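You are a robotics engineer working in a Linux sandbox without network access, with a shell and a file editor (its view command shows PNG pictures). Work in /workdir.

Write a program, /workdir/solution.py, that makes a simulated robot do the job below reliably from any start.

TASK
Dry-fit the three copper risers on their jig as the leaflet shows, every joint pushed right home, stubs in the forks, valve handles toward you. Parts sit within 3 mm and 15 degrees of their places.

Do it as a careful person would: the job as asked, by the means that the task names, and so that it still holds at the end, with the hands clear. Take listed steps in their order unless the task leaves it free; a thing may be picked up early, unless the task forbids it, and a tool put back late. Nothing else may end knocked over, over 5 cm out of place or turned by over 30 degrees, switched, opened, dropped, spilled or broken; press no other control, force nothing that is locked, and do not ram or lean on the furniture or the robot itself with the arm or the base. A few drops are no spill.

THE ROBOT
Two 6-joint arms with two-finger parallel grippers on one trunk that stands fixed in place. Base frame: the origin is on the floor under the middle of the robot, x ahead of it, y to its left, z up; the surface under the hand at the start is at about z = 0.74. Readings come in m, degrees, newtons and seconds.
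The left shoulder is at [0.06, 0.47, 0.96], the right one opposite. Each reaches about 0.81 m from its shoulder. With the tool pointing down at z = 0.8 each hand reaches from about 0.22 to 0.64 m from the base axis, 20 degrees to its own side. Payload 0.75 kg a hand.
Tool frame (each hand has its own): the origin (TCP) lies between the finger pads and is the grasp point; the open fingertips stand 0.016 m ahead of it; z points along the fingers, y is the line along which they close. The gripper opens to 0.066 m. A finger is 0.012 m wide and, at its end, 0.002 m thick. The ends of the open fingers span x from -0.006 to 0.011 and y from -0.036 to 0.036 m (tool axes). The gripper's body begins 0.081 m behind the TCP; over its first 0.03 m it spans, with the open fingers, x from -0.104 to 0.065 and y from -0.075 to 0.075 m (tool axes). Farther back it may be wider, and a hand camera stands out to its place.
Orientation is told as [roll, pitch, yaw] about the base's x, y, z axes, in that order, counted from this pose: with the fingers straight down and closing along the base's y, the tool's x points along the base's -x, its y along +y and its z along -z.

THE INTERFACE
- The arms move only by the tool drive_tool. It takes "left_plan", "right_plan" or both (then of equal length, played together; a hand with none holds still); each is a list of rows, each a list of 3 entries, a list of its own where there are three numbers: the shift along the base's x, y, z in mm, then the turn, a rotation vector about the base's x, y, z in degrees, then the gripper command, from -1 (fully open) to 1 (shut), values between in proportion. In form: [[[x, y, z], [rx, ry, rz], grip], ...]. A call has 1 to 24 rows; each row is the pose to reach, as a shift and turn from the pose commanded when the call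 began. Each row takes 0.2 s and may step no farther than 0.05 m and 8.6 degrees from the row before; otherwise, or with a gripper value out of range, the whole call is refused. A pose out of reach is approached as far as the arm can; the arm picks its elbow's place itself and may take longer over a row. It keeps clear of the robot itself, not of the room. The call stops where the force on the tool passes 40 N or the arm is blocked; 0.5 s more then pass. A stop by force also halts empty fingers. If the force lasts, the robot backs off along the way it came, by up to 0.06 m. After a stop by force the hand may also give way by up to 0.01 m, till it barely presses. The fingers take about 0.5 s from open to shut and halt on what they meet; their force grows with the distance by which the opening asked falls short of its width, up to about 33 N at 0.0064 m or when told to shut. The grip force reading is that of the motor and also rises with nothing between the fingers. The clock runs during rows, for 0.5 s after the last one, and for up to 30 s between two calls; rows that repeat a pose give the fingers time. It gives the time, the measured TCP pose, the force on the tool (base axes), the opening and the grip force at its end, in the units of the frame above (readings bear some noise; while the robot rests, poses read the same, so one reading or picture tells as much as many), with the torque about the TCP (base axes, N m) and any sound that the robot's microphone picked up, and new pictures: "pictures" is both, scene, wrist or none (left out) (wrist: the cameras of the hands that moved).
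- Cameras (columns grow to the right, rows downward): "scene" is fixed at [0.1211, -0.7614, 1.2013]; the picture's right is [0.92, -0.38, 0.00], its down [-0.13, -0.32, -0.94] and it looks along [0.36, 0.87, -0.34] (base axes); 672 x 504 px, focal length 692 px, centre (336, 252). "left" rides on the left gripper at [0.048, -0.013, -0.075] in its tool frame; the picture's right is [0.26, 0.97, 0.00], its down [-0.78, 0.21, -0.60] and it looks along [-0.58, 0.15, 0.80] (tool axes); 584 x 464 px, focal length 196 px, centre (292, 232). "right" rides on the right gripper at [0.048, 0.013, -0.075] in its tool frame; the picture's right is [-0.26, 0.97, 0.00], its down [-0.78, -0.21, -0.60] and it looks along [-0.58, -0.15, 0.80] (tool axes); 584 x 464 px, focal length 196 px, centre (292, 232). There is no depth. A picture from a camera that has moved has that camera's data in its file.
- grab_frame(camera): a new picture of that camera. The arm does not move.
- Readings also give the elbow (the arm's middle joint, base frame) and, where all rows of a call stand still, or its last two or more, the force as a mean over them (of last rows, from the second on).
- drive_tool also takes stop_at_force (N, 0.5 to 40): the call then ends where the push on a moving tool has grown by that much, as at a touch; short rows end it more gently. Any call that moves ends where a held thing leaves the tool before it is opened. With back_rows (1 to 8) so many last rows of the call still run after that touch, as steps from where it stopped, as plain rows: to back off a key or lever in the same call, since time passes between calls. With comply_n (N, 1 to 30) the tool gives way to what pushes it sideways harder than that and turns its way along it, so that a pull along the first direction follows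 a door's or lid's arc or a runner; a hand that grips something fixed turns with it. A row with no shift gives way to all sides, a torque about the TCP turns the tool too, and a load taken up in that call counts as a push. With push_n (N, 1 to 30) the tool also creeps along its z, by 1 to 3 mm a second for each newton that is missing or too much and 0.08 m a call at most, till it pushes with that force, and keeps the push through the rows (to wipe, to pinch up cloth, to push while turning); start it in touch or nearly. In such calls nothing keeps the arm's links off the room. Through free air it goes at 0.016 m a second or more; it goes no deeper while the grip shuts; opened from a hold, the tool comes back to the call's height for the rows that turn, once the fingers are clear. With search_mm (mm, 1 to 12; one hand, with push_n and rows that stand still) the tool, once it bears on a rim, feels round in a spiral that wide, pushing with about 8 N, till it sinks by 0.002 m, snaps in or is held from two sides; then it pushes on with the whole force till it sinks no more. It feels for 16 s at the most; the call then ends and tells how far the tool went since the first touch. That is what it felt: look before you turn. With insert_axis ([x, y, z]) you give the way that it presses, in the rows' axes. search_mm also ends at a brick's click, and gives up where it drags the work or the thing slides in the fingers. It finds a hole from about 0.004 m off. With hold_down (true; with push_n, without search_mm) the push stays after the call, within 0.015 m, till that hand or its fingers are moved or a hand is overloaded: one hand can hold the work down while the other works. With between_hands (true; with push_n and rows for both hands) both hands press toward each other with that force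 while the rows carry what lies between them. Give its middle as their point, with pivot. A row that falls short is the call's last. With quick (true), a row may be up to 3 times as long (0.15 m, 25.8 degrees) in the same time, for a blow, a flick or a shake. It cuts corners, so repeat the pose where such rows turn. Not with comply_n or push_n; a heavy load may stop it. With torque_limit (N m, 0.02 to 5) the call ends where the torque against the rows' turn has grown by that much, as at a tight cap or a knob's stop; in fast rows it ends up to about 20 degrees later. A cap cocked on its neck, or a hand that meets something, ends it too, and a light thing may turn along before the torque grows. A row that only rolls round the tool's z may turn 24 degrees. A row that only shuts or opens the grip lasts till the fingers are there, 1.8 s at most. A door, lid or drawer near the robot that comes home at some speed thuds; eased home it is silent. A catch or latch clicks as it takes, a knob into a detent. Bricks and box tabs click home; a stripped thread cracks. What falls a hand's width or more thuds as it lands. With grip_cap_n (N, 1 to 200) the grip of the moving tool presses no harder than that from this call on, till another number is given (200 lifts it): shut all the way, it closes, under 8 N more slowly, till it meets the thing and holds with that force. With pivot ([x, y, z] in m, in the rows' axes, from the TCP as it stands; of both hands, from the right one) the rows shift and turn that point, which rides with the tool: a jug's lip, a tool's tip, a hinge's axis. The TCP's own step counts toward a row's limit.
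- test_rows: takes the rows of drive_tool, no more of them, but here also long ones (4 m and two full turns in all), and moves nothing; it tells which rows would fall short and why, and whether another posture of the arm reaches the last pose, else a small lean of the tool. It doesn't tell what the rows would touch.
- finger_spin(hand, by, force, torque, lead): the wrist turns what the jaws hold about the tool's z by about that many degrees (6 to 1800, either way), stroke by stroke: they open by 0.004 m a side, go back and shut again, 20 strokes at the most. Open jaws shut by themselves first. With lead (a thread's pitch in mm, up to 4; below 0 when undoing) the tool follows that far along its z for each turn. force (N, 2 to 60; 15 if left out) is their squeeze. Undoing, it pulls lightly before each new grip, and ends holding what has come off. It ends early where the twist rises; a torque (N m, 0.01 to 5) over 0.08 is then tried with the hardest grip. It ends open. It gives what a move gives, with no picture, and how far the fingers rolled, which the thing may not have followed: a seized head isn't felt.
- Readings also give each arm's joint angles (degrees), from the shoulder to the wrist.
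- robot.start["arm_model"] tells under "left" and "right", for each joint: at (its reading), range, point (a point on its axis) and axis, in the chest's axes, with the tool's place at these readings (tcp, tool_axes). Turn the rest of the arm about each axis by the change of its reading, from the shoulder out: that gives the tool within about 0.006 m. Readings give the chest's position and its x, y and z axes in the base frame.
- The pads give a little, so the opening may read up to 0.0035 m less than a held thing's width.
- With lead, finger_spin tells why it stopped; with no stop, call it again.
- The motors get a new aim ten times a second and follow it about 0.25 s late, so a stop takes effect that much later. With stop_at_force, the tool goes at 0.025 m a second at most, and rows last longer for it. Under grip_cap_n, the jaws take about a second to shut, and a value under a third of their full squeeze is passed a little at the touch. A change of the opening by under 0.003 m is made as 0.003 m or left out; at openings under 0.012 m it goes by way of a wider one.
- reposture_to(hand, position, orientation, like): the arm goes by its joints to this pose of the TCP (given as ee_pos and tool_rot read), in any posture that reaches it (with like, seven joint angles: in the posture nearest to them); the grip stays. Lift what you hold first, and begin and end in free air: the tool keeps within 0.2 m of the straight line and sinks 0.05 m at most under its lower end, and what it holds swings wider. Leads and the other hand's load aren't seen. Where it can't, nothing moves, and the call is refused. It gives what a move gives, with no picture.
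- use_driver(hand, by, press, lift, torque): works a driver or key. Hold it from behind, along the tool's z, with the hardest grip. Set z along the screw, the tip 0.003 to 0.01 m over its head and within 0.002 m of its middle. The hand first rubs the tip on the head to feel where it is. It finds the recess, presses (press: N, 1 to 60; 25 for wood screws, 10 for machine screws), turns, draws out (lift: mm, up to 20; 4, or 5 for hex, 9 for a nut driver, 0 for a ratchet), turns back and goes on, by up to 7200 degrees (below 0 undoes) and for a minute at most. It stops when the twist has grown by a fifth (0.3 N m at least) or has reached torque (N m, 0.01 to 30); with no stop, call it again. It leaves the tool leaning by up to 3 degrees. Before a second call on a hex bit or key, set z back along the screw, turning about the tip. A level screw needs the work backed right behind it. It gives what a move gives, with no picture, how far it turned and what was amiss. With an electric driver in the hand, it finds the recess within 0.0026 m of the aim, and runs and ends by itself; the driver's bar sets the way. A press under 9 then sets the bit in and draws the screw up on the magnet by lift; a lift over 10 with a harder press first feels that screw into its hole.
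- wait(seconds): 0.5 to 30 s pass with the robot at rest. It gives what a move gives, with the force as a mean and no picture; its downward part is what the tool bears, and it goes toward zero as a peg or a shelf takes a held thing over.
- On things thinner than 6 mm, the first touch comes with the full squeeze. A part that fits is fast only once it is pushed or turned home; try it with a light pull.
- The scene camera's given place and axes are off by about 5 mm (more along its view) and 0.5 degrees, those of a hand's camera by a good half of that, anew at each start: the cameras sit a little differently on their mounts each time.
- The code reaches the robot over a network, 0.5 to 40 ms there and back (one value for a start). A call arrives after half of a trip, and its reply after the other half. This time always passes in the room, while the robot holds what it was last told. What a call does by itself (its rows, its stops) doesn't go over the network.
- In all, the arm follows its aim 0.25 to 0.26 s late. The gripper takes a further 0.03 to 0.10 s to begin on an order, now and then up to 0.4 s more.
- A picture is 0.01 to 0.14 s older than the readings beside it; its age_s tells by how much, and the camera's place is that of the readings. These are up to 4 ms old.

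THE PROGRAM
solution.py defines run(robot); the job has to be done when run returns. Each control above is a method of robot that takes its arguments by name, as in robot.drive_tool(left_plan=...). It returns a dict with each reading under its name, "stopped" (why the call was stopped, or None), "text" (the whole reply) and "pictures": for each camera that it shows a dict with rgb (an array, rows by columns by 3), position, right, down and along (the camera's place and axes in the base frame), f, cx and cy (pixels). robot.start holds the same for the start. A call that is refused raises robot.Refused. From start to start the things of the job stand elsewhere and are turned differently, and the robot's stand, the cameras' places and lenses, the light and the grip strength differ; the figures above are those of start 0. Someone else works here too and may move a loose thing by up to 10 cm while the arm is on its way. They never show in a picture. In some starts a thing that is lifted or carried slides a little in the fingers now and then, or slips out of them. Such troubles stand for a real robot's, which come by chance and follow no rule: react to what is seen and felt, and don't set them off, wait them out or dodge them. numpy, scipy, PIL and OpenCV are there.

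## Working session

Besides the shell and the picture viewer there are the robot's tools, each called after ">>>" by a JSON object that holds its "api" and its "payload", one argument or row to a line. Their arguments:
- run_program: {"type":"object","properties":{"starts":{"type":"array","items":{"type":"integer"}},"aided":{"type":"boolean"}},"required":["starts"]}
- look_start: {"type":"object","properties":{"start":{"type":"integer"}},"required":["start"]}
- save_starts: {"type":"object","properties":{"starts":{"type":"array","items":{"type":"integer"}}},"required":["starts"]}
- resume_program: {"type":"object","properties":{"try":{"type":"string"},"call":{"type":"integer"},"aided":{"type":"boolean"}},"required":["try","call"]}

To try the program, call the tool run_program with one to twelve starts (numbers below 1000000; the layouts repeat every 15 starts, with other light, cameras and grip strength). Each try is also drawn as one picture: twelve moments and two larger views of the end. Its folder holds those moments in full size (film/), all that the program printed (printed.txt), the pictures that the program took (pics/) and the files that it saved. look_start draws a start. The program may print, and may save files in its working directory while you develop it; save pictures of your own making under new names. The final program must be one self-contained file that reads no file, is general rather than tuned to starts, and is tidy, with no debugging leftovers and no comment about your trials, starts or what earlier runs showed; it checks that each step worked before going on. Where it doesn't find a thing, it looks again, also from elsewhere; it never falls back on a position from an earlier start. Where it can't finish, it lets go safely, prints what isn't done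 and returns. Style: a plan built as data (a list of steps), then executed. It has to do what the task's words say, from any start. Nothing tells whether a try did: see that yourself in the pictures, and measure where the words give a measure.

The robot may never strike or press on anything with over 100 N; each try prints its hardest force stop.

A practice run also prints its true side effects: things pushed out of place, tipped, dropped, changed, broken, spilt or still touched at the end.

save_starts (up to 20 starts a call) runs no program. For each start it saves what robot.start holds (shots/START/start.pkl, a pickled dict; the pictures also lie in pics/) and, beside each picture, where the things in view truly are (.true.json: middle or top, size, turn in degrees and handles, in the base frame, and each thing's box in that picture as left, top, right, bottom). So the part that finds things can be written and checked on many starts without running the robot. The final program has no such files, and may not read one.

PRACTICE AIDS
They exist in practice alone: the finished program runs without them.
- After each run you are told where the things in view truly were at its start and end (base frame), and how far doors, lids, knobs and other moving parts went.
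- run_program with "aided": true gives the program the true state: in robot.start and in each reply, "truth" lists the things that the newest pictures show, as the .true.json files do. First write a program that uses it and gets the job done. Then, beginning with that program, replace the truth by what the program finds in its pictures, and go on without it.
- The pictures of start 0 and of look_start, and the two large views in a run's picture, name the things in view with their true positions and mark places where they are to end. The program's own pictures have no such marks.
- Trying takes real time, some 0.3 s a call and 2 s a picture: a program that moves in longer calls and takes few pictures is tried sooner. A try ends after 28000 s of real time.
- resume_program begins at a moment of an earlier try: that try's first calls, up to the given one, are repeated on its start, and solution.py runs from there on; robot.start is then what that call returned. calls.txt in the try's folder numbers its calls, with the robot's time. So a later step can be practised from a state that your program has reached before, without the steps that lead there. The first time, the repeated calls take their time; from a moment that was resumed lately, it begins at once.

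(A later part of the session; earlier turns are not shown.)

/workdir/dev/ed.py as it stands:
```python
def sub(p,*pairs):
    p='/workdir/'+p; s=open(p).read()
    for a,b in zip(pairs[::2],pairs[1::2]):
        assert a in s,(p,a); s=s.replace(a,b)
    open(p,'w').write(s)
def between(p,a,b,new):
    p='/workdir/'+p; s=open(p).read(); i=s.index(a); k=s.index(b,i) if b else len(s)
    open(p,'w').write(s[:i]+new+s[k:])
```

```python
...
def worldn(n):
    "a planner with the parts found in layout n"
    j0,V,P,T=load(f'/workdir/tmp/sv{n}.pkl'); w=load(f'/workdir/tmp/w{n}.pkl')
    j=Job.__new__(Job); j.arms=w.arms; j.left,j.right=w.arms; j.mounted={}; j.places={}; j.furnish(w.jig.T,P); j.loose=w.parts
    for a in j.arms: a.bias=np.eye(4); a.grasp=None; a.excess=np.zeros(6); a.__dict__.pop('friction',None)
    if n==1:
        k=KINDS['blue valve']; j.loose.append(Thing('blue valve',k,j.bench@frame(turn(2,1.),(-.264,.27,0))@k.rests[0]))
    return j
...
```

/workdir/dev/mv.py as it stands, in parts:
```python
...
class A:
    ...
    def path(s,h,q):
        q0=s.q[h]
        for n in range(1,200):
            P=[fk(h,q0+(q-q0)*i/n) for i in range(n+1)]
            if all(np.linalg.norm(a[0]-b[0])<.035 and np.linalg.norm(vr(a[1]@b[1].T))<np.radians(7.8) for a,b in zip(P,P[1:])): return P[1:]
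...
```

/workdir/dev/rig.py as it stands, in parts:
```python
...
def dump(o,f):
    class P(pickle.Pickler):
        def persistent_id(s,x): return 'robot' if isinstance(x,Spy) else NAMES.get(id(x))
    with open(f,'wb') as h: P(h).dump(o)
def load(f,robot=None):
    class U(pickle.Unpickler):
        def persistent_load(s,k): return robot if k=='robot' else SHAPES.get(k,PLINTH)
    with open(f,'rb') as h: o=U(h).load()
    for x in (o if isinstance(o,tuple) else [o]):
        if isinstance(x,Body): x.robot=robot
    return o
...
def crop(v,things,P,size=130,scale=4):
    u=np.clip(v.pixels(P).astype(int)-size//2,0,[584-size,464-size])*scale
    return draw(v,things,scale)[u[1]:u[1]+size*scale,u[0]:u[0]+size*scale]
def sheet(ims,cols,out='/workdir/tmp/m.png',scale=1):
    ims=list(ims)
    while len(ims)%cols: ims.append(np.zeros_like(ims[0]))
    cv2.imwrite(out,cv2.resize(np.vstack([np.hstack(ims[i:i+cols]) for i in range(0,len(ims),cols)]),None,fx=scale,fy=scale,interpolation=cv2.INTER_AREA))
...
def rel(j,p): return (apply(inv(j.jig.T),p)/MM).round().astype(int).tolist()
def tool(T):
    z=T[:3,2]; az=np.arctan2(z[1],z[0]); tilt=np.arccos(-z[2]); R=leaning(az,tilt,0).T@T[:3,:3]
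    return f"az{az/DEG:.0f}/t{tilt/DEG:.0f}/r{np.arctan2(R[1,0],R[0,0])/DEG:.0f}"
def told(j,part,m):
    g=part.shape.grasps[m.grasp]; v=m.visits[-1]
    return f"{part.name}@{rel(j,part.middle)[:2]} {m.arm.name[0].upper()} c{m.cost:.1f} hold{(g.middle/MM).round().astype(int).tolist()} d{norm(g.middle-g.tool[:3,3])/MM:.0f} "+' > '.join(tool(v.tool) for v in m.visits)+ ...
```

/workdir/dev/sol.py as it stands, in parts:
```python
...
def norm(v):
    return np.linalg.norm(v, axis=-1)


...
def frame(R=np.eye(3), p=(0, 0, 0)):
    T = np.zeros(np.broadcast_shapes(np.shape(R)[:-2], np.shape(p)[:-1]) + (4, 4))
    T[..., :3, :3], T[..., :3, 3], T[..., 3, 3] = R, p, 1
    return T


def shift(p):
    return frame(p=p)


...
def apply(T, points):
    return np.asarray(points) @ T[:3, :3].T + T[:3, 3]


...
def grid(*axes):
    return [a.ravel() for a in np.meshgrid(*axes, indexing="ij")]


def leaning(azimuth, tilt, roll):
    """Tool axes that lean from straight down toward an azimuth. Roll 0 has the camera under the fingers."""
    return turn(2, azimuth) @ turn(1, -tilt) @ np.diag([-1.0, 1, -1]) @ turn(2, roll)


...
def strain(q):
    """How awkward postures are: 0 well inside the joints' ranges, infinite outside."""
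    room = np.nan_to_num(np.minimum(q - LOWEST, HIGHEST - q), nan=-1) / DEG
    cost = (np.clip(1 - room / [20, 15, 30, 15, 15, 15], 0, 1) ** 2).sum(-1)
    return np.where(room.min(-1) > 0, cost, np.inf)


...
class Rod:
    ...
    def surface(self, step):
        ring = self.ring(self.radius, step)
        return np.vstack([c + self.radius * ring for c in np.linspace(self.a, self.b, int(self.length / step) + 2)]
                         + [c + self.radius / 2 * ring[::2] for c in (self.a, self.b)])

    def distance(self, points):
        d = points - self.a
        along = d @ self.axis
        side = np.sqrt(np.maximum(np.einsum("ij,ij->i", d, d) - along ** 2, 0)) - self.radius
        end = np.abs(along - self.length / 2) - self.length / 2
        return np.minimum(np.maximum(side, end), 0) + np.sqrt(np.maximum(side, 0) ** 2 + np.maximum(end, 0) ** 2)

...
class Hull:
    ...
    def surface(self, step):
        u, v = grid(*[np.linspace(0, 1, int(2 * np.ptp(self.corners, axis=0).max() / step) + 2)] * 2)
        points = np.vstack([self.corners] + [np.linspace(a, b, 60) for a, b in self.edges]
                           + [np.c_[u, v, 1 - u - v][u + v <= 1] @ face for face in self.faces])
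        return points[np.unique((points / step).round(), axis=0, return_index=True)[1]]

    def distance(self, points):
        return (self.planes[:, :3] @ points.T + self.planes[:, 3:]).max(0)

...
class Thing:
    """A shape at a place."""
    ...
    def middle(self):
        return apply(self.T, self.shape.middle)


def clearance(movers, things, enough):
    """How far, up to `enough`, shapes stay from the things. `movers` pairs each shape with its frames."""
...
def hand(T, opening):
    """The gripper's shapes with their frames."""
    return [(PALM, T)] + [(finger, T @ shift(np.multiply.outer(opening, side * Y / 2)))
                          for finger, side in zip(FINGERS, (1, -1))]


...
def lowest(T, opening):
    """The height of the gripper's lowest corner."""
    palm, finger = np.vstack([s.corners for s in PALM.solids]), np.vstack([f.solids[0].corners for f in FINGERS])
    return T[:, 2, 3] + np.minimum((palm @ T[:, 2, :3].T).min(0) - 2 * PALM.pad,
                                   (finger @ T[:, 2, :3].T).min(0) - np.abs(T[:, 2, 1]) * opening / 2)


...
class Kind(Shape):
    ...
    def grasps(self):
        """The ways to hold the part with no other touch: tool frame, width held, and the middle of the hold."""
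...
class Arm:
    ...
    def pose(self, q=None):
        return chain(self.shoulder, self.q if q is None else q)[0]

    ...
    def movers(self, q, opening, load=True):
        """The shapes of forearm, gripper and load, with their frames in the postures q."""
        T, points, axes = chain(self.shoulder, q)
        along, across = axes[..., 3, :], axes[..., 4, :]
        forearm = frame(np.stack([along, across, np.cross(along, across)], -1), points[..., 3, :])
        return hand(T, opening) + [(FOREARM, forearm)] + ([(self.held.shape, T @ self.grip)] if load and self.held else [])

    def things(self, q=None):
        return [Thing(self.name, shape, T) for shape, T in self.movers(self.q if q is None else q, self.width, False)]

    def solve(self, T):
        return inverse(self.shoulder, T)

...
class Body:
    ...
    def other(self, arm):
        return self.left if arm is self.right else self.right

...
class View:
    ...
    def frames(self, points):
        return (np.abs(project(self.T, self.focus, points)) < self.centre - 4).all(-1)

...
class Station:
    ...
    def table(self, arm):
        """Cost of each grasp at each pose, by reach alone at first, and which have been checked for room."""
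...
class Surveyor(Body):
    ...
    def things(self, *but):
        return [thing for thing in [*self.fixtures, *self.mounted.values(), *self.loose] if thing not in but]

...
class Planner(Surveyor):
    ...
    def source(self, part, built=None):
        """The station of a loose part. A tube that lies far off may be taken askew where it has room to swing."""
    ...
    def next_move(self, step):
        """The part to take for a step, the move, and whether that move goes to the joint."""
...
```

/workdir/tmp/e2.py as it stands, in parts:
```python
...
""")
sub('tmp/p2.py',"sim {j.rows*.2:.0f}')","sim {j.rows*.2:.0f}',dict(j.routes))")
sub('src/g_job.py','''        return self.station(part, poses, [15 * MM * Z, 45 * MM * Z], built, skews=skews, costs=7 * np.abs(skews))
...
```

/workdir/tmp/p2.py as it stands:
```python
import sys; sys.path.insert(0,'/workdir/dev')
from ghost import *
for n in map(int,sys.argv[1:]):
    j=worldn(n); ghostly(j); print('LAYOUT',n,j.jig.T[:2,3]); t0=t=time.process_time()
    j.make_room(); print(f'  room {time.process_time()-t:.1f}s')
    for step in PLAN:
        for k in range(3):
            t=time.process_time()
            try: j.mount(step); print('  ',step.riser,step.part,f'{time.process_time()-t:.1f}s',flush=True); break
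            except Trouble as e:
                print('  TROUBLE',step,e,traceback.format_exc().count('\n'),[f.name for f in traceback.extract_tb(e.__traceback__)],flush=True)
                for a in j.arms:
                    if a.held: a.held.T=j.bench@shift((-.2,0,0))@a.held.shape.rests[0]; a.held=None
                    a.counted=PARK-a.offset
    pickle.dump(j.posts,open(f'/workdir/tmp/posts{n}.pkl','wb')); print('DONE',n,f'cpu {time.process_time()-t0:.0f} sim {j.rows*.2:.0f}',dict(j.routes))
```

```bash
cd /workdir && export OMP_NUM_THREADS=1 && grep -A8 "cold blue valve" tmp/g_a.txt | tail -9 | cut -c1-200; cat > tmp/e3.py <<'E'
import sys; sys.path.insert(0,'/workdir/dev')
from ed import *
sub('tmp/p2.py',"                for a in j.arms:\n","                dump((j.arms,j.loose,j.mounted),f'/workdir/tmp/tr{n}.pkl')\n                for a in j.arms:\n",
"    pickle.dump(j.posts","        else: j.mounted[step.key]=Thing(step.part,KINDS[step.part],j.places[step.key])\n    pickle.dump(j.posts")
E
python3 tmp/e3.py; (python3 tmp/p2.py 2 3 4 > tmp/g_c.txt 2>&1 & python3 tmp/p2.py 5 6 7 1 > tmp/g_d.txt 2>&1; wait); grep -h "DONE\|TROUBLE\|Error" tmp/g_c.txt tmp/g_d.txt | cut -c1-220;  grep -h "LAYOUT\|take" tmp/g_c.txt tmp/g_d.txt | awk '/LAYOUT/ || /STAGE/ || /BLOCK/ || / c[1-9][0-9]\./' | cut -c1-170
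```

```text
   cold blue valve 3.1s
    take red valve@[-249, -5] L c3.2 hold[0, 0, 20] d2 az175/t41/r-1 > az-15/t40/r-0
  TROUBLE red valve of the hot riser the left arm finds no clear way 21 ['<module>', 'mount', 'fetch', 'tk', 'take', 'approach', 'go']
    take red valve@[-249, -5] L c3.2 hold[0, 0, 20] d2 az175/t41/r-1 > az-15/t40/r-0
  TROUBLE red valve of the hot riser the left arm finds no clear way 21 ['<module>', 'mount', 'fetch', 'tk', 'take', 'approach', 'go']
    take red valve@[-249, -5] L c3.2 hold[0, 0, 20] d2 az175/t41/r-1 > az-15/t40/r-0
  TROUBLE red valve of the hot riser the left arm finds no clear way 21 ['<module>', 'mount', 'fetch', 'tk', 'take', 'approach', 'go']
    take arrester@[-76, 274] L c2.8 hold[0, 0, 33] d2 az81/t40/r0 > az-36/t40/r-0
      watch d108 axis84 own85 0.2s
DONE 2 cpu 134 sim 928 {(28, True): 94, 't': 21.464900092999944, (28, False): 1, (15, False): 1, (15, True): 1}
DONE 3 cpu 94 sim 721 {(28, True): 73, 't': 25.262071651999946, (28, False): 4, (15, True): 4}
  TROUBLE red valve of the hot riser no hand can take a red valve 12 ['<module>', 'mount', 'fetch', 'next_move']
  TROUBLE red valve of the hot riser no hand can take a red valve 12 ['<module>', 'mount', 'fetch', 'next_move']
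  TROUBLE red valve of the hot riser no hand can take a red valve 12 ['<module>', 'mount', 'fetch', 'next_move']
DONE 4 cpu 92 sim 798 {(28, True): 79, 't': 18.72294839399973, (28, False): 1, (15, False): 2, (8, True): 1}
DONE 5 cpu 95 sim 917 {(28, True): 95, 't': 19.329946433999986}
DONE 6 cpu 133 sim 782 {(28, True): 83, 't': 15.323613203000093}
DONE 7 cpu 117 sim 896 {(28, True): 93, 't': 17.12917302000011}
  TROUBLE red valve of the hot riser the left arm finds no clear way 21 ['<module>', 'mount', 'fetch', 'tk', 'take', 'approach', 'go']
  TROUBLE red valve of the hot riser the left arm finds no clear way 21 ['<module>', 'mount', 'fetch', 'tk', 'take', 'approach', 'go']
  TROUBLE red valve of the hot riser the left arm finds no clear way 21 ['<module>', 'mount', 'fetch', 'tk', 'take', 'approach', 'go']
DONE 1 cpu 133 sim 763 {(28, True): 78, 't': 50.25529098699974, (28, False): 6, (15, True): 2, (15, False): 6, (8, False): 3}
LAYOUT 2 [0.6  0.09]
    take cap@[-122, 128] L c5.3 hold[0, 0, 11] d8 az127/t0/r27 > az101/t0/r101 STAGE[-220, 240, -11]
    take short tube@[-123, 65] L c2.6 hold[0, 0, 25] d2 az2/t10/r-178 > az-29/t10/r-179 STAGE[-260, -60, 5]
    take medium tube@[-40, 174] L c6.5 hold[0, 0, 45] d2 az10/t50/r0 > az-20/t50/r0 STAGE[-200, -150, 15]
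    take tee@[-222, 154] L c5.7 hold[0, 0, 6] d12 az-95/t30/r-180 > az-91/t60/r-0 STAGE[-250, 170, 7]
    take short tube@[-260, -60] L c2.6 hold[0, 0, 25] d2 az-29/t10/r-179 > az-111/t10/r179 STAGE[-270, 280, 5]
    take tee@[-268, -198] L c5.2 hold[0, 0, 6] d12 az-88/t50/r0 > az129/t40/r180 STAGE[-250, 170, 7]
    take elbow@[-210, 19] L c12.4 hold[-22, 0, 28] d12 az31/t0/r-65 > az101/t0/r171 STAGE[-250, -20, -10]
    take elbow@[-250, -20] R c11.4 hold[-22, 0, 28] d12 az109/t20/r180 > az69/t90/r-90
    take long tube@[-144, -182] R c7.0 hold[0, 0, 33] d12 az-108/t0/r180 > az99/t0/r180 STAGE[-200, -190, -10]
    take long tube@[-37, -195] R c6.6 hold[0, 0, 12] d12 az48/t14/r-45 > az79/t10/r-0 STAGE[-250, -20, -10]
    take long tube@[68, -215] R c16.2 hold[0, 0, 54] d12 az24/t30/r0 > az20/t32/r23
    take red valve@[-161, -57] L c3.4 hold[0, 0, 20] d2 az-3/t50/r1 > az50/t50/r0 STAGE[-220, 60, 7]
LAYOUT 3 [ 0.54 -0.05]
    take red valve@[-101, -97] R c5.0 hold[0, 0, 43] d12 az-7/t10/r179 > az32/t10/r-179 STAGE[-270, 70, 6]
    take elbow@[-138, 31] R c6.6 hold[-22, 0, 28] d12 az-21/t1/r140 > az164/t0/r44 STAGE[-160, -20, -10]
    take blue valve@[-141, 118] R c4.7 hold[0, 0, 43] d12 az46/t30/r1 > az-55/t30/r-0 STAGE[-170, -70, 6]
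LAYOUT 4 [0.6 0. ]
    take medium tube@[-137, 173] L c13.9 hold[0, 0, 59] d12 az0/t50/r-0 > az-12/t50/r-0
    take medium tube@[-41, 172] L c3.8 hold[0, 0, 45] d2 az-90/t30/r-0 > az0/t30/r-0 STAGE[-260, -20, 15]
    take tee@[-238, -206] R c6.5 hold[0, 0, 6] d12 az-111/t31/r-179 > az131/t60/r0 STAGE[-260, -20, 7]
    take elbow@[-132, -1] R c10.5 hold[0, 0, 7] d12 az4/t21/r-3 > az-40/t20/r-1 STAGE[-260, -180, -10]
    take long tube@[-137, -186] R c7.3 hold[0, 0, 89] d12 az-87/t1/r180 > az-100/t0/r-0 STAGE[-240, -60, -10]
    take long tube@[66, -170] R c20.6 hold[0, 0, 12] d12 az68/t50/r-0 > az100/t50/r0 STAGE[-220, -90, -10]
    take blue valve@[-182, 92] L c5.8 hold[0, 0, 20] d2 az55/t10/r2 > az-139/t10/r1 STAGE[-220, 60, 7]
LAYOUT 5 [0.65 0.06]
    take medium tube@[-41, 173] L c11.7 hold[0, 0, 59] d12 az11/t50/r-180 > az-65/t50/r-180
    take medium tube@[-89, 219] L c8.4 hold[0, 0, 45] d2 az10/t50/r-0 > az-29/t50/r0 STAGE[-270, -110, 14]
    take tee@[-233, -181] R c8.0 hold[0, 0, 44] d12 az86/t29/r178 > az-49/t60/r0 STAGE[-260, -150, 7]
    take tee@[-224, 79] L c20.9 hold[-19, 0, 25] d12 az45/t1/r7 > az-1/t0/r-62 STAGE[-250, 90, -10]
    take tee@[-250, 90] L c6.4 hold[0, 0, 44] d12 az-29/t40/r0 > az-69/t50/r-180 STAGE[-250, 90, 7]
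    take elbow@[-166, 4] L c15.1 hold[-22, 0, 28] d12 az-51/t21/r3 > az-49/t20/r1 STAGE[-260, -150, -10]
    take elbow@[-260, -150] R c13.5 hold[-22, 0, 28] d12 az-49/t30/r-179 > az61/t90/r-90
    take long tube@[-120, -192] R c8.0 hold[0, 0, 54] d12 az-3/t10/r85 > az-39/t0/r-180 STAGE[-260, -150, -10]
    take long tube@[-55, -190] R c7.4 hold[0, 0, 89] d12 az-2/t20/r-92 > az-39/t0/r0 STAGE[-260, -150, -10]
    take long tube@[32, -216] R c18.7 hold[0, 0, 82] d12 az34/t40/r-0 > az-59/t40/r0 STAGE[-260, -150, -10]
    take red valve@[-166, -148] R c3.7 hold[0, 0, 20] d2 az76/t30/r-1 > az80/t30/r-1 STAGE[-240, 20, 6]
LAYOUT 6 [0.54 0.  ]
    take medium tube@[-41, 172] L c3.1 hold[0, 0, 45] d2 az-129/t30/r0 > az-160/t30/r-0 STAGE[-270, -20, 14]
    take cap@[3, 140] L c12.6 hold[0, 0, 11] d12 az63/t0/r-27 > az49/t0/r9 STAGE[-190, 70, -11]
    take medium tube@[-88, 218] L c3.2 hold[0, 0, 45] d2 az80/t30/r-0 > az-139/t30/r-0 STAGE[-220, -10, 15]
    take long tube@[-55, -190] R c6.7 hold[0, 0, 47] d12 az-89/t0/r-0 > az-39/t0/r-180 STAGE[-190, -20, -10]
    take blue valve@[-263, 51] L c4.8 hold[0, 0, 43] d12 az-71/t10/r-0 > az-44/t10/r1 STAGE[-170, 0, 7]
LAYOUT 7 [ 0.55 -0.  ]
    take cap@[57, 72] L c15.8 hold[0, 0, 11] d12 az-30/t29/r-180 > az41/t30/r-179 STAGE[-170, 30, -11]
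    take arrester@[-125, 98] L c2.7 hold[0, 0, 42] d2 az-81/t29/r179 > az-151/t30/r179 STAGE[-270, 150, 22]
    take cap@[-72, 136] L c10.9 hold[0, 0, 11] d12 az159/t1/r-101 > az161/t1/r121 STAGE[-220, -20, -11]
    take arrester@[-96, 9] L c2.7 hold[0, 0, 42] d2 az-29/t30/r-178 > az-111/t30/r179 STAGE[-260, -90, 22]
    take medium tube@[-89, 219] L c2.9 hold[0, 0, 45] d2 az10/t50/r-0 > az-111/t50/r-1 STAGE[-150, 100, 14]
    take long tube@[-103, -191] R c6.9 hold[0, 0, 89] d12 az-177/t10/r-85 > az160/t1/r-0 STAGE[-150, -40, -10]
    take long tube@[97, -187] R c11.0 hold[0, 0, 54] d12 az-20/t30/r-180 > az0/t29/r-180
    take cap@[-220, -20] R c5.8 hold[0, 0, 11] d8 az161/t1/r111 > az161/t1/r51 STAGE[-190, -60, -11]
    take blue valve@[-222, 76] L c4.0 hold[0, 0, 20] d2 az-154/t31/r-2 > az0/t29/r0 STAGE[-170, 60, 7]
    take red valve@[-160, -137] R c3.5 hold[0, 0, 20] d2 az102/t30/r1 > az41/t30/r1 STAGE[-170, 60, 7]
LAYOUT 1 [0.54 0.1 ]
    take cap@[59, -20] L c12.8 hold[0, 0, 11] d12 az-40/t20/r-0 > az-70/t20/r-1 STAGE[-220, -200, -11]
    take elbow@[-138, 37] L c10.4 hold[-22, 0, 28] d12 az-148/t10/r2 > az-0/t10/r-1 STAGE[-150, -30, -10]
    take long tube@[-28, -197] R c6.6 hold[0, 0, 82] d12 az50/t14/r134 > az40/t10/r-180 STAGE[-150, -30, -10]
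    take long tube@[27, -193] R c11.9 hold[0, 0, 89] d12 az90/t9/r-0 > az50/t15/r51
    take blue valve@[-266, 272] L c7.6 hold[-29, 0, 38] d12 az173/t0/r-164 > az-146/t0/r-167 STAGE[-160, 70, 6]
    take arrester@[68, -129] R c2.9 hold[0, 0, 42] d2 az61/t50/r0 > az151/t50/r0 STAGE[-220, -170, 22]
```

```bash
cd /workdir && export OMP_NUM_THREADS=1 && cat > tmp/r3.py <<'E'
import sys; sys.path.insert(0,'/workdir/dev')
from ghost import *
for n in (1,4):
    j=worldn(n); j.arms,j.loose,j.mounted=load(f'/workdir/tmp/tr{n}.pkl'); j.left,j.right=j.arms
    part=[p for p in j.loose if p.name=='red valve'][0]; print(n,'valve',rel(j,part.middle),(part.middle/MM).round(),part.T[:3,:3].round(2).tolist(),[norm(part.middle-a.shoulder).round(3) for a in j.arms])
    if n==1:
        part,move,direct=j.next_move(PLAN[15]); print(told(j,part,move)); arm=move.arm
        goal=arm.solve(move.visits[0].tool@shift(-BACK_OFF*Z)); things=j.things()+j.other(arm).things()
        for q in (arm.q,goal):
            print((q/DEG).round(),(arm.pose(q)[:3,3]/MM).round(),{f'{t.name}{(t.middle/MM).round().astype(int).tolist()}':round(c/MM) for t in things if (c:=clearance(arm.movers(q[None],arm.width),[t],30*MM)[0])<29*MM})
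        for d in (Z,-arm.pose(goal)[:3,2],-X):
            T=shift(np.outer(np.arange(0,0.13,.01),d))@arm.pose(goal); q=arm.solve(T); print(d,(clearance(arm.movers(np.nan_to_num(q),arm.width),things,30*MM)/MM).round(),np.isfinite(strain(q)).sum())
    else:
        j=worldn(4); part=[p for p in j.loose if p.name=='red valve'][0]
        print([(p.name,rel(j,p.middle)) for p in j.loose if norm(p.middle-part.middle)<.15])
        st=j.source(part)
        for arm in j.arms:
            g,p,T,c=st.pairs; w=norm(T[:,:3,3]-HAND*T[:,:3,2]-arm.shoulder); q=arm.solve(T); cost,checked=st.table(arm)
            print(arm.name,len(g),'min wrist dist',w.min(),UPPER+FORE,'finite',np.isfinite(cost).sum())
            for i in np.argsort(w)[:400:25]: print('  ',w[i].round(3),(q[i]/DEG).round(),tool(T[i]),(part.shape.grasps.middle[g[i]]/MM).round())
E
python3 tmp/r3.py
```

```text
1 valve [-249, -5, 7] [294.  97. 764.] [[-0.98, 0.18, 0.01], [-0.18, -0.98, -0.01], [0.01, -0.01, 1.0]] [np.float64(0.482), np.float64(0.644)]
red valve@[-249, -5] L c3.2 hold[0, 0, 20] d2 az175/t41/r-1 > az-15/t40/r-0
[  0. -20. 100.   0.  80.   0.] [ 378.  470. 1127.] {}
[-46.  55.  63. -25.  95. 144.] [310.  92. 792.] {'long tube[483, 103, 845]': 7, 'long tube[480, 23, 845]': 22, 'cap[442, 103, 845]': 6, 'cap[439, 23, 845]': 21, 'blue valve[532, 104, 914]': 16, 'red valve[294, 97, 764]': 8}
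[0. 0. 1.] [ 6.  1.  1.  4. 11. 17. 24. 30. 30. 30. 30. 30. 30.] 13
[ 0.65 -0.06  0.76] [ 6. -3. -9. -8. -8. -8. -7. -2.  5. 13.  9.  3. 30.] 11
[-1. -0. -0.] [  6.   5.   4.   4.   6.   7.  10.  13.   9.  -1. -11. -21. -31.] 13
4 valve [56, -34, 6] [660. -29. 762.] [[-0.27, -0.96, 0.0], [0.96, -0.27, -0.0], [0.0, 0.0, 1.0]] [np.float64(0.805), np.float64(0.77)]
[('long tube', [66, -170, -10]), ('red valve', [56, -34, 6])]
left 487 min wrist dist 0.5834707641276187 0.6059411708155671 finite 0
   0.583 [ -37.   74.   43. -132.    9.  135.] az-45/t70/r0 [ 0.  0. 43.]
   0.637 [-38.  nan  nan  nan  nan  nan] az-45/t40/r0 [ 0.  0. 43.]
   0.666 [-33.  nan  nan  nan  nan  nan] az-75/t40/r180 [ 0.  0. 43.]
   0.674 [-36.  nan  nan  nan  nan  nan] az-60/t30/r180 [ 0.  0. 20.]
   0.695 [-31.  nan  nan  nan  nan  nan] az-90/t40/r-0 [0. 0. 7.]
   0.708 [-37.  nan  nan  nan  nan  nan] az-60/t20/r-0 [ 0.  0. 20.]
   0.722 [-27.  nan  nan  nan  nan  nan] az-105/t50/r-0 [ 0.  0. 20.]
   0.734 [-32.  nan  nan  nan  nan  nan] az-105/t30/r-0 [ 0.  0. 20.]
   0.738 [-38.  nan  nan  nan  nan  nan] az-60/t10/r-0 [ 0.  0. 43.]
   0.749 [-37.  nan  nan  nan  nan  nan] az-90/t10/r-0 [0. 0. 7.]
   0.762 [-29.  nan  nan  nan  nan  nan] az-120/t40/r-0 [0. 0. 7.]
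   0.772 [-39.  nan  nan  nan  nan  nan] az130/t0/r40 [0. 0. 7.]
   0.772 [-39.  nan  nan  nan  nan  nan] az130/t0/r-125 [ 0.  0. 43.]
   0.796 [-41.  nan  nan  nan  nan  nan] az91/t10/r-180 [ 0.  0. 20.]
   0.806 [-40.  nan  nan  nan  nan  nan] az120/t10/r0 [0. 0. 7.]
   0.827 [-42.  nan  nan  nan  nan  nan] az106/t10/r0 [-29.   0.  38.]
right 487 min wrist dist 0.6474925917954395 0.6059411708155671 finite 0
   0.647 [30. nan nan nan nan nan] az75/t40/r0 [ 0.  0. 43.]
   0.691 [30. nan nan nan nan nan] az90/t30/r0 [ 0.  0. 43.]
   0.708 [32. nan nan nan nan nan] az91/t20/r-180 [ 0.  0. 20.]
   0.713 [45. nan nan nan nan nan] az-30/t30/r-180 [ 0.  0. 43.]
   0.725 [32. nan nan nan nan nan] az105/t20/r0 [0. 0. 7.]
   0.736 [34. nan nan nan nan nan] az106/t10/r0 [ 0.  0. 20.]
   0.742 [42. nan nan nan nan nan] az-45/t20/r-180 [ 0.  0. 20.]
   0.744 [29. nan nan nan nan nan] az120/t30/r0 [ 0.  0. 20.]
   0.745 [34. nan nan nan nan nan] az120/t10/r-180 [ 0.  0. 20.]
   0.749 [37. nan nan nan nan nan] az130/t0/r40 [0. 0. 7.]
   0.749 [37. nan nan nan nan nan] az130/t0/r-5 [ 0.  0. 20.]
   0.754 [40. nan nan nan nan nan] az-60/t10/r180 [0. 0. 7.]
   0.763 [40. nan nan nan nan nan] az-75/t10/r180 [ 0.  0. 20.]
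   0.771 [39. nan nan nan nan nan] az-90/t10/r180 [ 0.  0. 20.]
   0.778 [39. nan nan nan nan nan] az-105/t10/r180 [0. 0. 7.]
   0.792 [41. nan nan nan nan nan] az-90/t20/r-0 [ 0.  0. 20.]
```

```bash
cd /workdir && export OMP_NUM_THREADS=1 && python3 - <<'E'
import pickle,glob
f=sorted(glob.glob('/workdir/shots/*/start.pkl'))[0]; s=pickle.load(open(f,'rb'))
for k,v in s['arm_model']['left'].items() if isinstance(s['arm_model']['left'],dict) else enumerate(s['arm_model']['left']): print(k,str(v)[:900])
E
cat > tmp/r4.py <<'E'
import sys; sys.path.insert(0,'/workdir/dev')
from ghost import *
j=worldn(4); part=[p for p in j.loose if p.name=='red valve'][0]; kind=part.shape
print({k:len(v.grasps) for k,v in KINDS.items()},[ (a.offset/DEG).round(1) for a in j.arms])
for arm in j.arms:
  for z in (43,45,46):
    for past in (8,12,14):
      az,tilt,roll=grid(np.arange(-90,90,2.5),np.arange(30,90,2.5),(0,180))
      R=leaning(az*DEG,tilt*DEG,roll*DEG); T=frame(R,apply(part.T,z*MM*Z)-R[:,:,2]*past*MM)
      q=arm.solve(T); ok=np.isfinite(strain(q))&(lowest(inv(j.bench)@T,.033)>0)
      T,q=T[ok],q[ok]
      if not len(T): continue
      own=[clearance(hand(T@shift(-b*MM*Z),(21.8+w)*MM+0*T[:,0,0]),[part],5*MM)/MM for b,w in((0,0),(0,6),(0,10),(15,10))]
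      room=clearance(arm.movers(q,.033,False),j.things(part)[1:],20*MM)/MM
      good=(own[0]>-.3)&(own[1]>1)
      print(arm.name,z,past,len(T),good.sum())
      for i in np.nonzero(good)[0][::max(1,good.sum()//5)]: print('     ',tool(T[i]),(q[i]/DEG).round(),[o[i].round(1) for o in own],room[i].round())
E
python3 tmp/r4.py | sed 's/np.float64//g'
```

```text
at [49.2, 1.18, 0.0, 75.49, 0.05, 104.54, 48.94]
range [[-175.0, 175.0], [-104.0, 70.0], [0.0, 0.0], [2.0, 178.0], [-175.0, 175.0], [-105.0, 126.0], [-175.0, 175.0]]
point [[0.06, 0.47, -0.0481], [0.06, 0.47, 0.0], [0.06, 0.47, 0.0], [0.1029, 0.4203, 0.2987], [0.2301, 0.273, 0.3448], [0.2937, 0.1993, 0.3679], [0.2922, 0.2009, 0.2632]]
axis [[0.0, 0.0, -1.0], [0.7569, 0.6535, 0.0], [0.0, 0.0, 0.0], [0.7569, 0.6535, 0.0], [-0.6359, 0.7365, -0.2306], [0.7571, 0.6533, -0.0009], [0.0145, -0.0154, 0.9998]]
slides [False, False, False, False, False, False, False]
tcp [0.2909, 0.2024, 0.1682]
tool_axes [[-0.9999, 0.0038, 0.0137], [0.004, 0.9999, 0.0154], [-0.0137, 0.0154, -0.9998]]
{'medium tube': 756, 'long tube': 1232, 'short tube': 540, 'tee': 3628, 'elbow': 3052, 'cap': 216, 'red valve': 1794, 'blue valve': 1794, 'arrester': 540} [array([-0.9,  0.2,  0.2,  3.6, -2.1,  4.1]), array([ 0.1,  0.3, -0.3,  0.6, -2.8,  0.7])]
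right 43 8 31 0
right 43 12 78 3
      az20/t60/r-0 [ 42.  69.  45. -69.  21.  79.] [(0.2), (1.4), (-0.1), (5.0)] -6.0
      az20/t63/r-0 [ 43.  69.  47. -80.  20.  91.] [(0.2), (1.2), (-0.1), (5.0)] -6.0
      az20/t65/r0 [ 43.  69.  48. -92.  21. 102.] [(0.3), (1.0), (-0.1), (5.0)] -6.0
right 43 14 106 24
      az20/t58/r0 [ 42.  69.  43. -59.  22.  69.] [(0.8), (2.0), (0.6), (5.0)] -6.0
      az20/t68/r-0 [  43.   69.   50. -103.   22.  114.] [(0.8), (1.8), (0.5), (5.0)] -8.0
      az23/t60/r-0 [ 42.  68.  48. -71.  18.  80.] [(0.8), (1.5), (-0.0), (5.0)] -6.0
      az23/t70/r-0 [  42.   69.   53. -119.   21.  128.] [(0.8), (1.6), (0.0), (5.0)] -13.0
      az25/t55/r180 [  41.   68.   44.  -44.   19. -129.] [(0.8), (1.5), (-0.4), (5.0)] -13.0
      az25/t65/r-0 [  41.   67.   52. -104.   15.  112.] [(0.8), (1.0), (-0.3), (5.0)] -5.0
right 45 8 47 0
right 45 12 99 8
      az20/t60/r-0 [ 42.  69.  45. -68.  21.  79.] [(0.8), (1.4), (0.9), (5.0)] -6.0
      az20/t63/r-0 [ 43.  69.  47. -80.  20.  90.] [(0.8), (1.4), (0.7), (5.0)] -6.0
      az20/t65/r0 [ 43.  69.  48. -92.  21. 102.] [(0.9), (1.4), (0.6), (5.0)] -6.0
      az20/t68/r-0 [  43.   69.   49. -102.   22.  112.] [(0.9), (1.2), (0.5), (5.0)] -7.0
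      az23/t55/r-0 [ 41.  69.  42. -45.  22.  54.] [(0.8), (1.4), (0.5), (5.0)] -6.0
      az23/t55/r180 [  41.   69.   42.  -45.   22. -126.] [(0.8), (1.5), (0.3), (5.0)] -12.0
      az23/t58/r-0 [ 42.  69.  44. -56.  19.  65.] [(0.8), (1.3), (0.4), (5.0)] -5.0
      az23/t60/r-0 [ 42.  68.  47. -69.  18.  78.] [(0.8), (1.1), (0.2), (5.0)] -5.0
right 45 14 115 33
      az18/t63/r-0 [ 43.  69.  46. -79.  23.  90.] [(0.8), (2.8), (1.0), (5.0)] -6.0
      az20/t65/r0 [ 43.  69.  49. -93.  21. 103.] [(0.8), (2.5), (0.9), (5.0)] -6.0
      az23/t55/r180 [  41.   69.   43.  -46.   22. -125.] [(0.8), (2.4), (1.0), (5.0)] -11.0
      az23/t70/r-0 [  42.   69.   53. -119.   21.  127.] [(0.8), (1.7), (0.7), (5.0)] -11.0
      az25/t60/r0 [ 41.  67.  49. -71.  15.  79.] [(0.8), (1.4), (0.8), (5.0)] -5.0
      az28/t52/r180 [  40.   68.   42.  -29.   20. -145.] [(0.8), (1.5), (1.0), (5.0)] -5.0
right 46 8 58 0
right 46 12 107 17
      az20/t58/r0 [ 42.  69.  43. -57.  22.  67.] [(0.8), (1.7), (1.1), (5.0)] -5.0
      az20/t65/r0 [ 43.  69.  48. -92.  21. 102.] [(0.9), (1.5), (0.9), (5.0)] -6.0
      az23/t55/r180 [  41.   69.   42.  -45.   22. -126.] [(0.8), (1.5), (1.1), (5.0)] -11.0
      az23/t63/r-0 [ 42.  68.  49. -83.  17.  92.] [(0.8), (1.2), (0.1), (5.0)] -6.0
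      az23/t70/r-0 [  42.   69.   52. -117.   21.  126.] [(1.0), (1.1), (-0.5), (5.0)] -11.0
      az25/t55/r0 [ 41.  68.  43. -42.  19.  50.] [(0.8), (1.0), (-0.4), (5.0)] -5.0
right 46 14 116 38
      az18/t60/r0 [ 43.  69.  44. -68.  24.  80.] [(0.8), (3.2), (1.2), (5.0)] -6.0
      az20/t63/r-0 [ 43.  68.  48. -81.  20.  92.] [(0.8), (3.0), (1.1), (5.0)] -6.0
      az23/t55/r180 [  41.   68.   43.  -46.   22. -125.] [(0.8), (3.1), (1.2), (5.0)] -10.0
      az25/t52/r0 [ 41.  68.  41. -34.  23.  41.] [(0.9), (1.7), (1.0), (5.0)] -5.0
      az25/t65/r-0 [  41.   67.   53. -104.   15.  111.] [(0.8), (1.2), (0.7), (5.0)] -5.0
      az28/t55/r0 [ 40.  67.  46. -39.  17.  45.] [(0.9), (1.2), (0.3), (5.0)] -6.0
```

```bash
cd /workdir && export OMP_NUM_THREADS=1 && cat > tmp/r4.py <<'E'
import sys; sys.path.insert(0,'/workdir/dev')
from ghost import *
j=worldn(4); part=[p for p in j.loose if p.name=='red valve'][0]; kind=part.shape
for top in (69.5,71):
 sol.HIGHEST[1]=top*DEG
 for arm in j.arms:
  for z in (43,46):
    for past in (12,):
      az,tilt,roll=grid(np.arange(-90,90,2.5),np.arange(30,90,2.5),(-20,-10,0,10,20,180))
      R=leaning(az*DEG,tilt*DEG,roll*DEG); T=frame(R,apply(part.T,z*MM*Z)-R[:,:,2]*past*MM)
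      q=arm.solve(T); ok=np.isfinite(strain(q))&(lowest(inv(j.bench)@T,.033)>0)
      T,q=T[ok],q[ok]
      if not len(T): continue
      own=[clearance(hand(T@shift(-b*MM*Z),(21.8+w)*MM+0*T[:,0,0]),[part],5*MM)/MM for b,w in((0,0),(0,10),(0,44),(15,44))]
      room=[clearance(arm.movers(q,o,False),j.things(part)[1:],20*MM)/MM for o in (.033,.066)]
      good=(room[0]>-2)
      print(top,arm.name,z,past,len(T),good.sum())
      for i in np.nonzero(good)[0][::max(1,good.sum()//14)]: print('     ',tool(T[i]),(q[i]/DEG).round(),[o[i].round(1) for o in own],room[0][i].round(),room[1][i].round())
E
python3 tmp/r4.py | sed 's/np.float64//g'; ls shots | head -30; ls shots/4 shots/4/pics 2>/dev/null
```

```text
69.5 right 43 12 290 0
69.5 right 46 12 383 0
71 right 43 12 452 0
71 right 46 12 523 0
0
1
10
11
12
13
14
2
3
4
5
6
7
8
9
shots/4:
pics
start.pkl

shots/4/pics:
000_left.json
000_left.png
000_left.true.json
000_right.json
000_right.png
000_right.true.json
000_scene.json
000_scene.png
000_scene.true.json
```

```bash
cd /workdir && export OMP_NUM_THREADS=1 && cat > tmp/r4.py <<'E'
import sys; sys.path.insert(0,'/workdir/dev')
from ghost import *
import json
j=worldn(4); part=[p for p in j.loose if p.name=='red valve'][0]; kind=part.shape
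print([ (t['name'],t['centre'],t['yaw']) for f in ('scene','left','right') for t in (lambda d:d if isinstance(d,list) else d.get('things',d))(json.load(open(f'/workdir/shots/4/pics/000_{f}.true.json'))) if 'valve' in t['name']], j.jig.T[:3,3])
arm=j.right
for az,tilt,roll in ((36,46,0),(36,46,180),(45,50,0),(45,50,180),(50,58,0),(50,58,180),(52,63,0),(28,50,180),(36,78,0)):
    R=leaning(az*DEG,tilt*DEG,roll*DEG); T=frame(R,apply(part.T,45*MM*Z)-R[:,2]*12*MM)[None]; q=arm.solve(T); out={}
    if np.isnan(q).any(): print(az,tilt,'nan'); continue
    for t in j.things(part):
        for i,(shape,F) in enumerate(arm.movers(q,.033,False)):
            for k,s in enumerate(shape.solids):
                P=apply(inv(t.T)@F[0],s.surface(3*MM)); d=t.shape.distance(P)
                if d.min()<6*MM: out[t.name,i,k]=(round(d.min()/MM),(P[d.argmin()]/MM).round().astype(int).tolist())
    print(az,tilt,roll,(q[0]/DEG).round(),out)
V=load('/workdir/tmp/sv4.pkl')[1]
V=sorted(V,key=lambda v:norm(v.eye-part.middle)+ (0 if v.frames(part.middle) else 9))[:4]
sheet([crop(v,j.things(),part.middle,220,3) for v in V],2)
E
python3 tmp/r4.py | sed 's/np.float64//g'
```

```text
[('red-handled ball valve', [0.651, -0.033, 0.765], 15.0), ('red-handled ball valve', [0.651, -0.033, 0.765], 15.0), ('red-handled ball valve', [0.651, -0.033, 0.765], 15.0)] [0.6  0.   0.76]
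36 46 0 [37. 72. 31. -2. 31.  3.] {('jig', 0, 0): (-1, [-47, -11, 76]), ('jig', 0, 1): (-2, [-48, -80, 47]), ('jig', 0, 3): (-1, [-47, -68, 82])}
36 46 180 [  37.   72.   31.   -2.   31. -177.] {('jig', 0, 0): (-1, [-47, -11, 76]), ('jig', 0, 2): (-2, [-48, -69, 53]), ('jig', 0, 3): (-2, [-48, -69, 83])}
45 50 0 [ 35.  70.  38.  19.  24. -24.] {('jig', 0, 0): (0, [-47, -67, 79]), ('jig', 0, 1): (-2, [-48, -84, 47]), ('jig', 0, 3): (-2, [-48, -80, 74])}
45 50 180 [ 35.  70.  38.  19.  24. 156.] {('jig', 0, 0): (0, [-47, -67, 79]), ('jig', 0, 2): (-2, [-48, -92, 71]), ('jig', 0, 3): (-2, [-48, -75, 71])}
50 58 0 [ 33.  68.  46.  58.  17. -66.] {('jig', 0, 0): (-2, [-48, -75, 69]), ('jig', 0, 1): (1, [-45, -95, 37]), ('jig', 0, 3): (-2, [-48, -81, 65])}
50 58 180 [ 33.  68.  46.  58.  17. 114.] {('bench', 0, 2): (2, [-21, -144, -16]), ('jig', 0, 0): (-2, [-48, -73, 61]), ('jig', 0, 2): (-8, [-51, -112, -8]), ('jig', 0, 3): (-2, [-48, -81, 69]), ('furniture', 0, 2): (5, [-30, -155, -8])}
52 63 0 [ 32.  68.  49.  85.  18. -94.] {('jig', 0, 0): (-2, [-48, -71, 76]), ('jig', 0, 1): (1, [-11, -101, 5]), ('jig', 0, 3): (-2, [-48, -87, 51]), ('flange', 0, 1): (4, [-10, -11, 25])}
28 50 180 [  40.   70.   37.  -21.   25. -153.] {('jig', 0, 0): (-2, [-48, -5, 66]), ('jig', 0, 2): (-2, [-48, -88, 34]), ('jig', 0, 3): (-2, [-48, -68, 73])}
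36 78 0 [  38.   70.   57. -177.   25.  177.] {('bench', 0, 1): (-3, [-5, -99, -21]), ('jig', 0, 0): (-2, [-48, -79, 25]), ('jig', 0, 1): (-9, [-53, -65, -9]), ('jig', 0, 2): (-2, [-48, -73, 75]), ('jig', 0, 3): (-2, [-48, -73, 42]), ('flange', 0, 0): (4, [-13, -8, 24]), ('flange', 0, 1): (-3, [-6, -5, 18]), ('flange', 2, 0): (-2, [7, -6, 20])}
```

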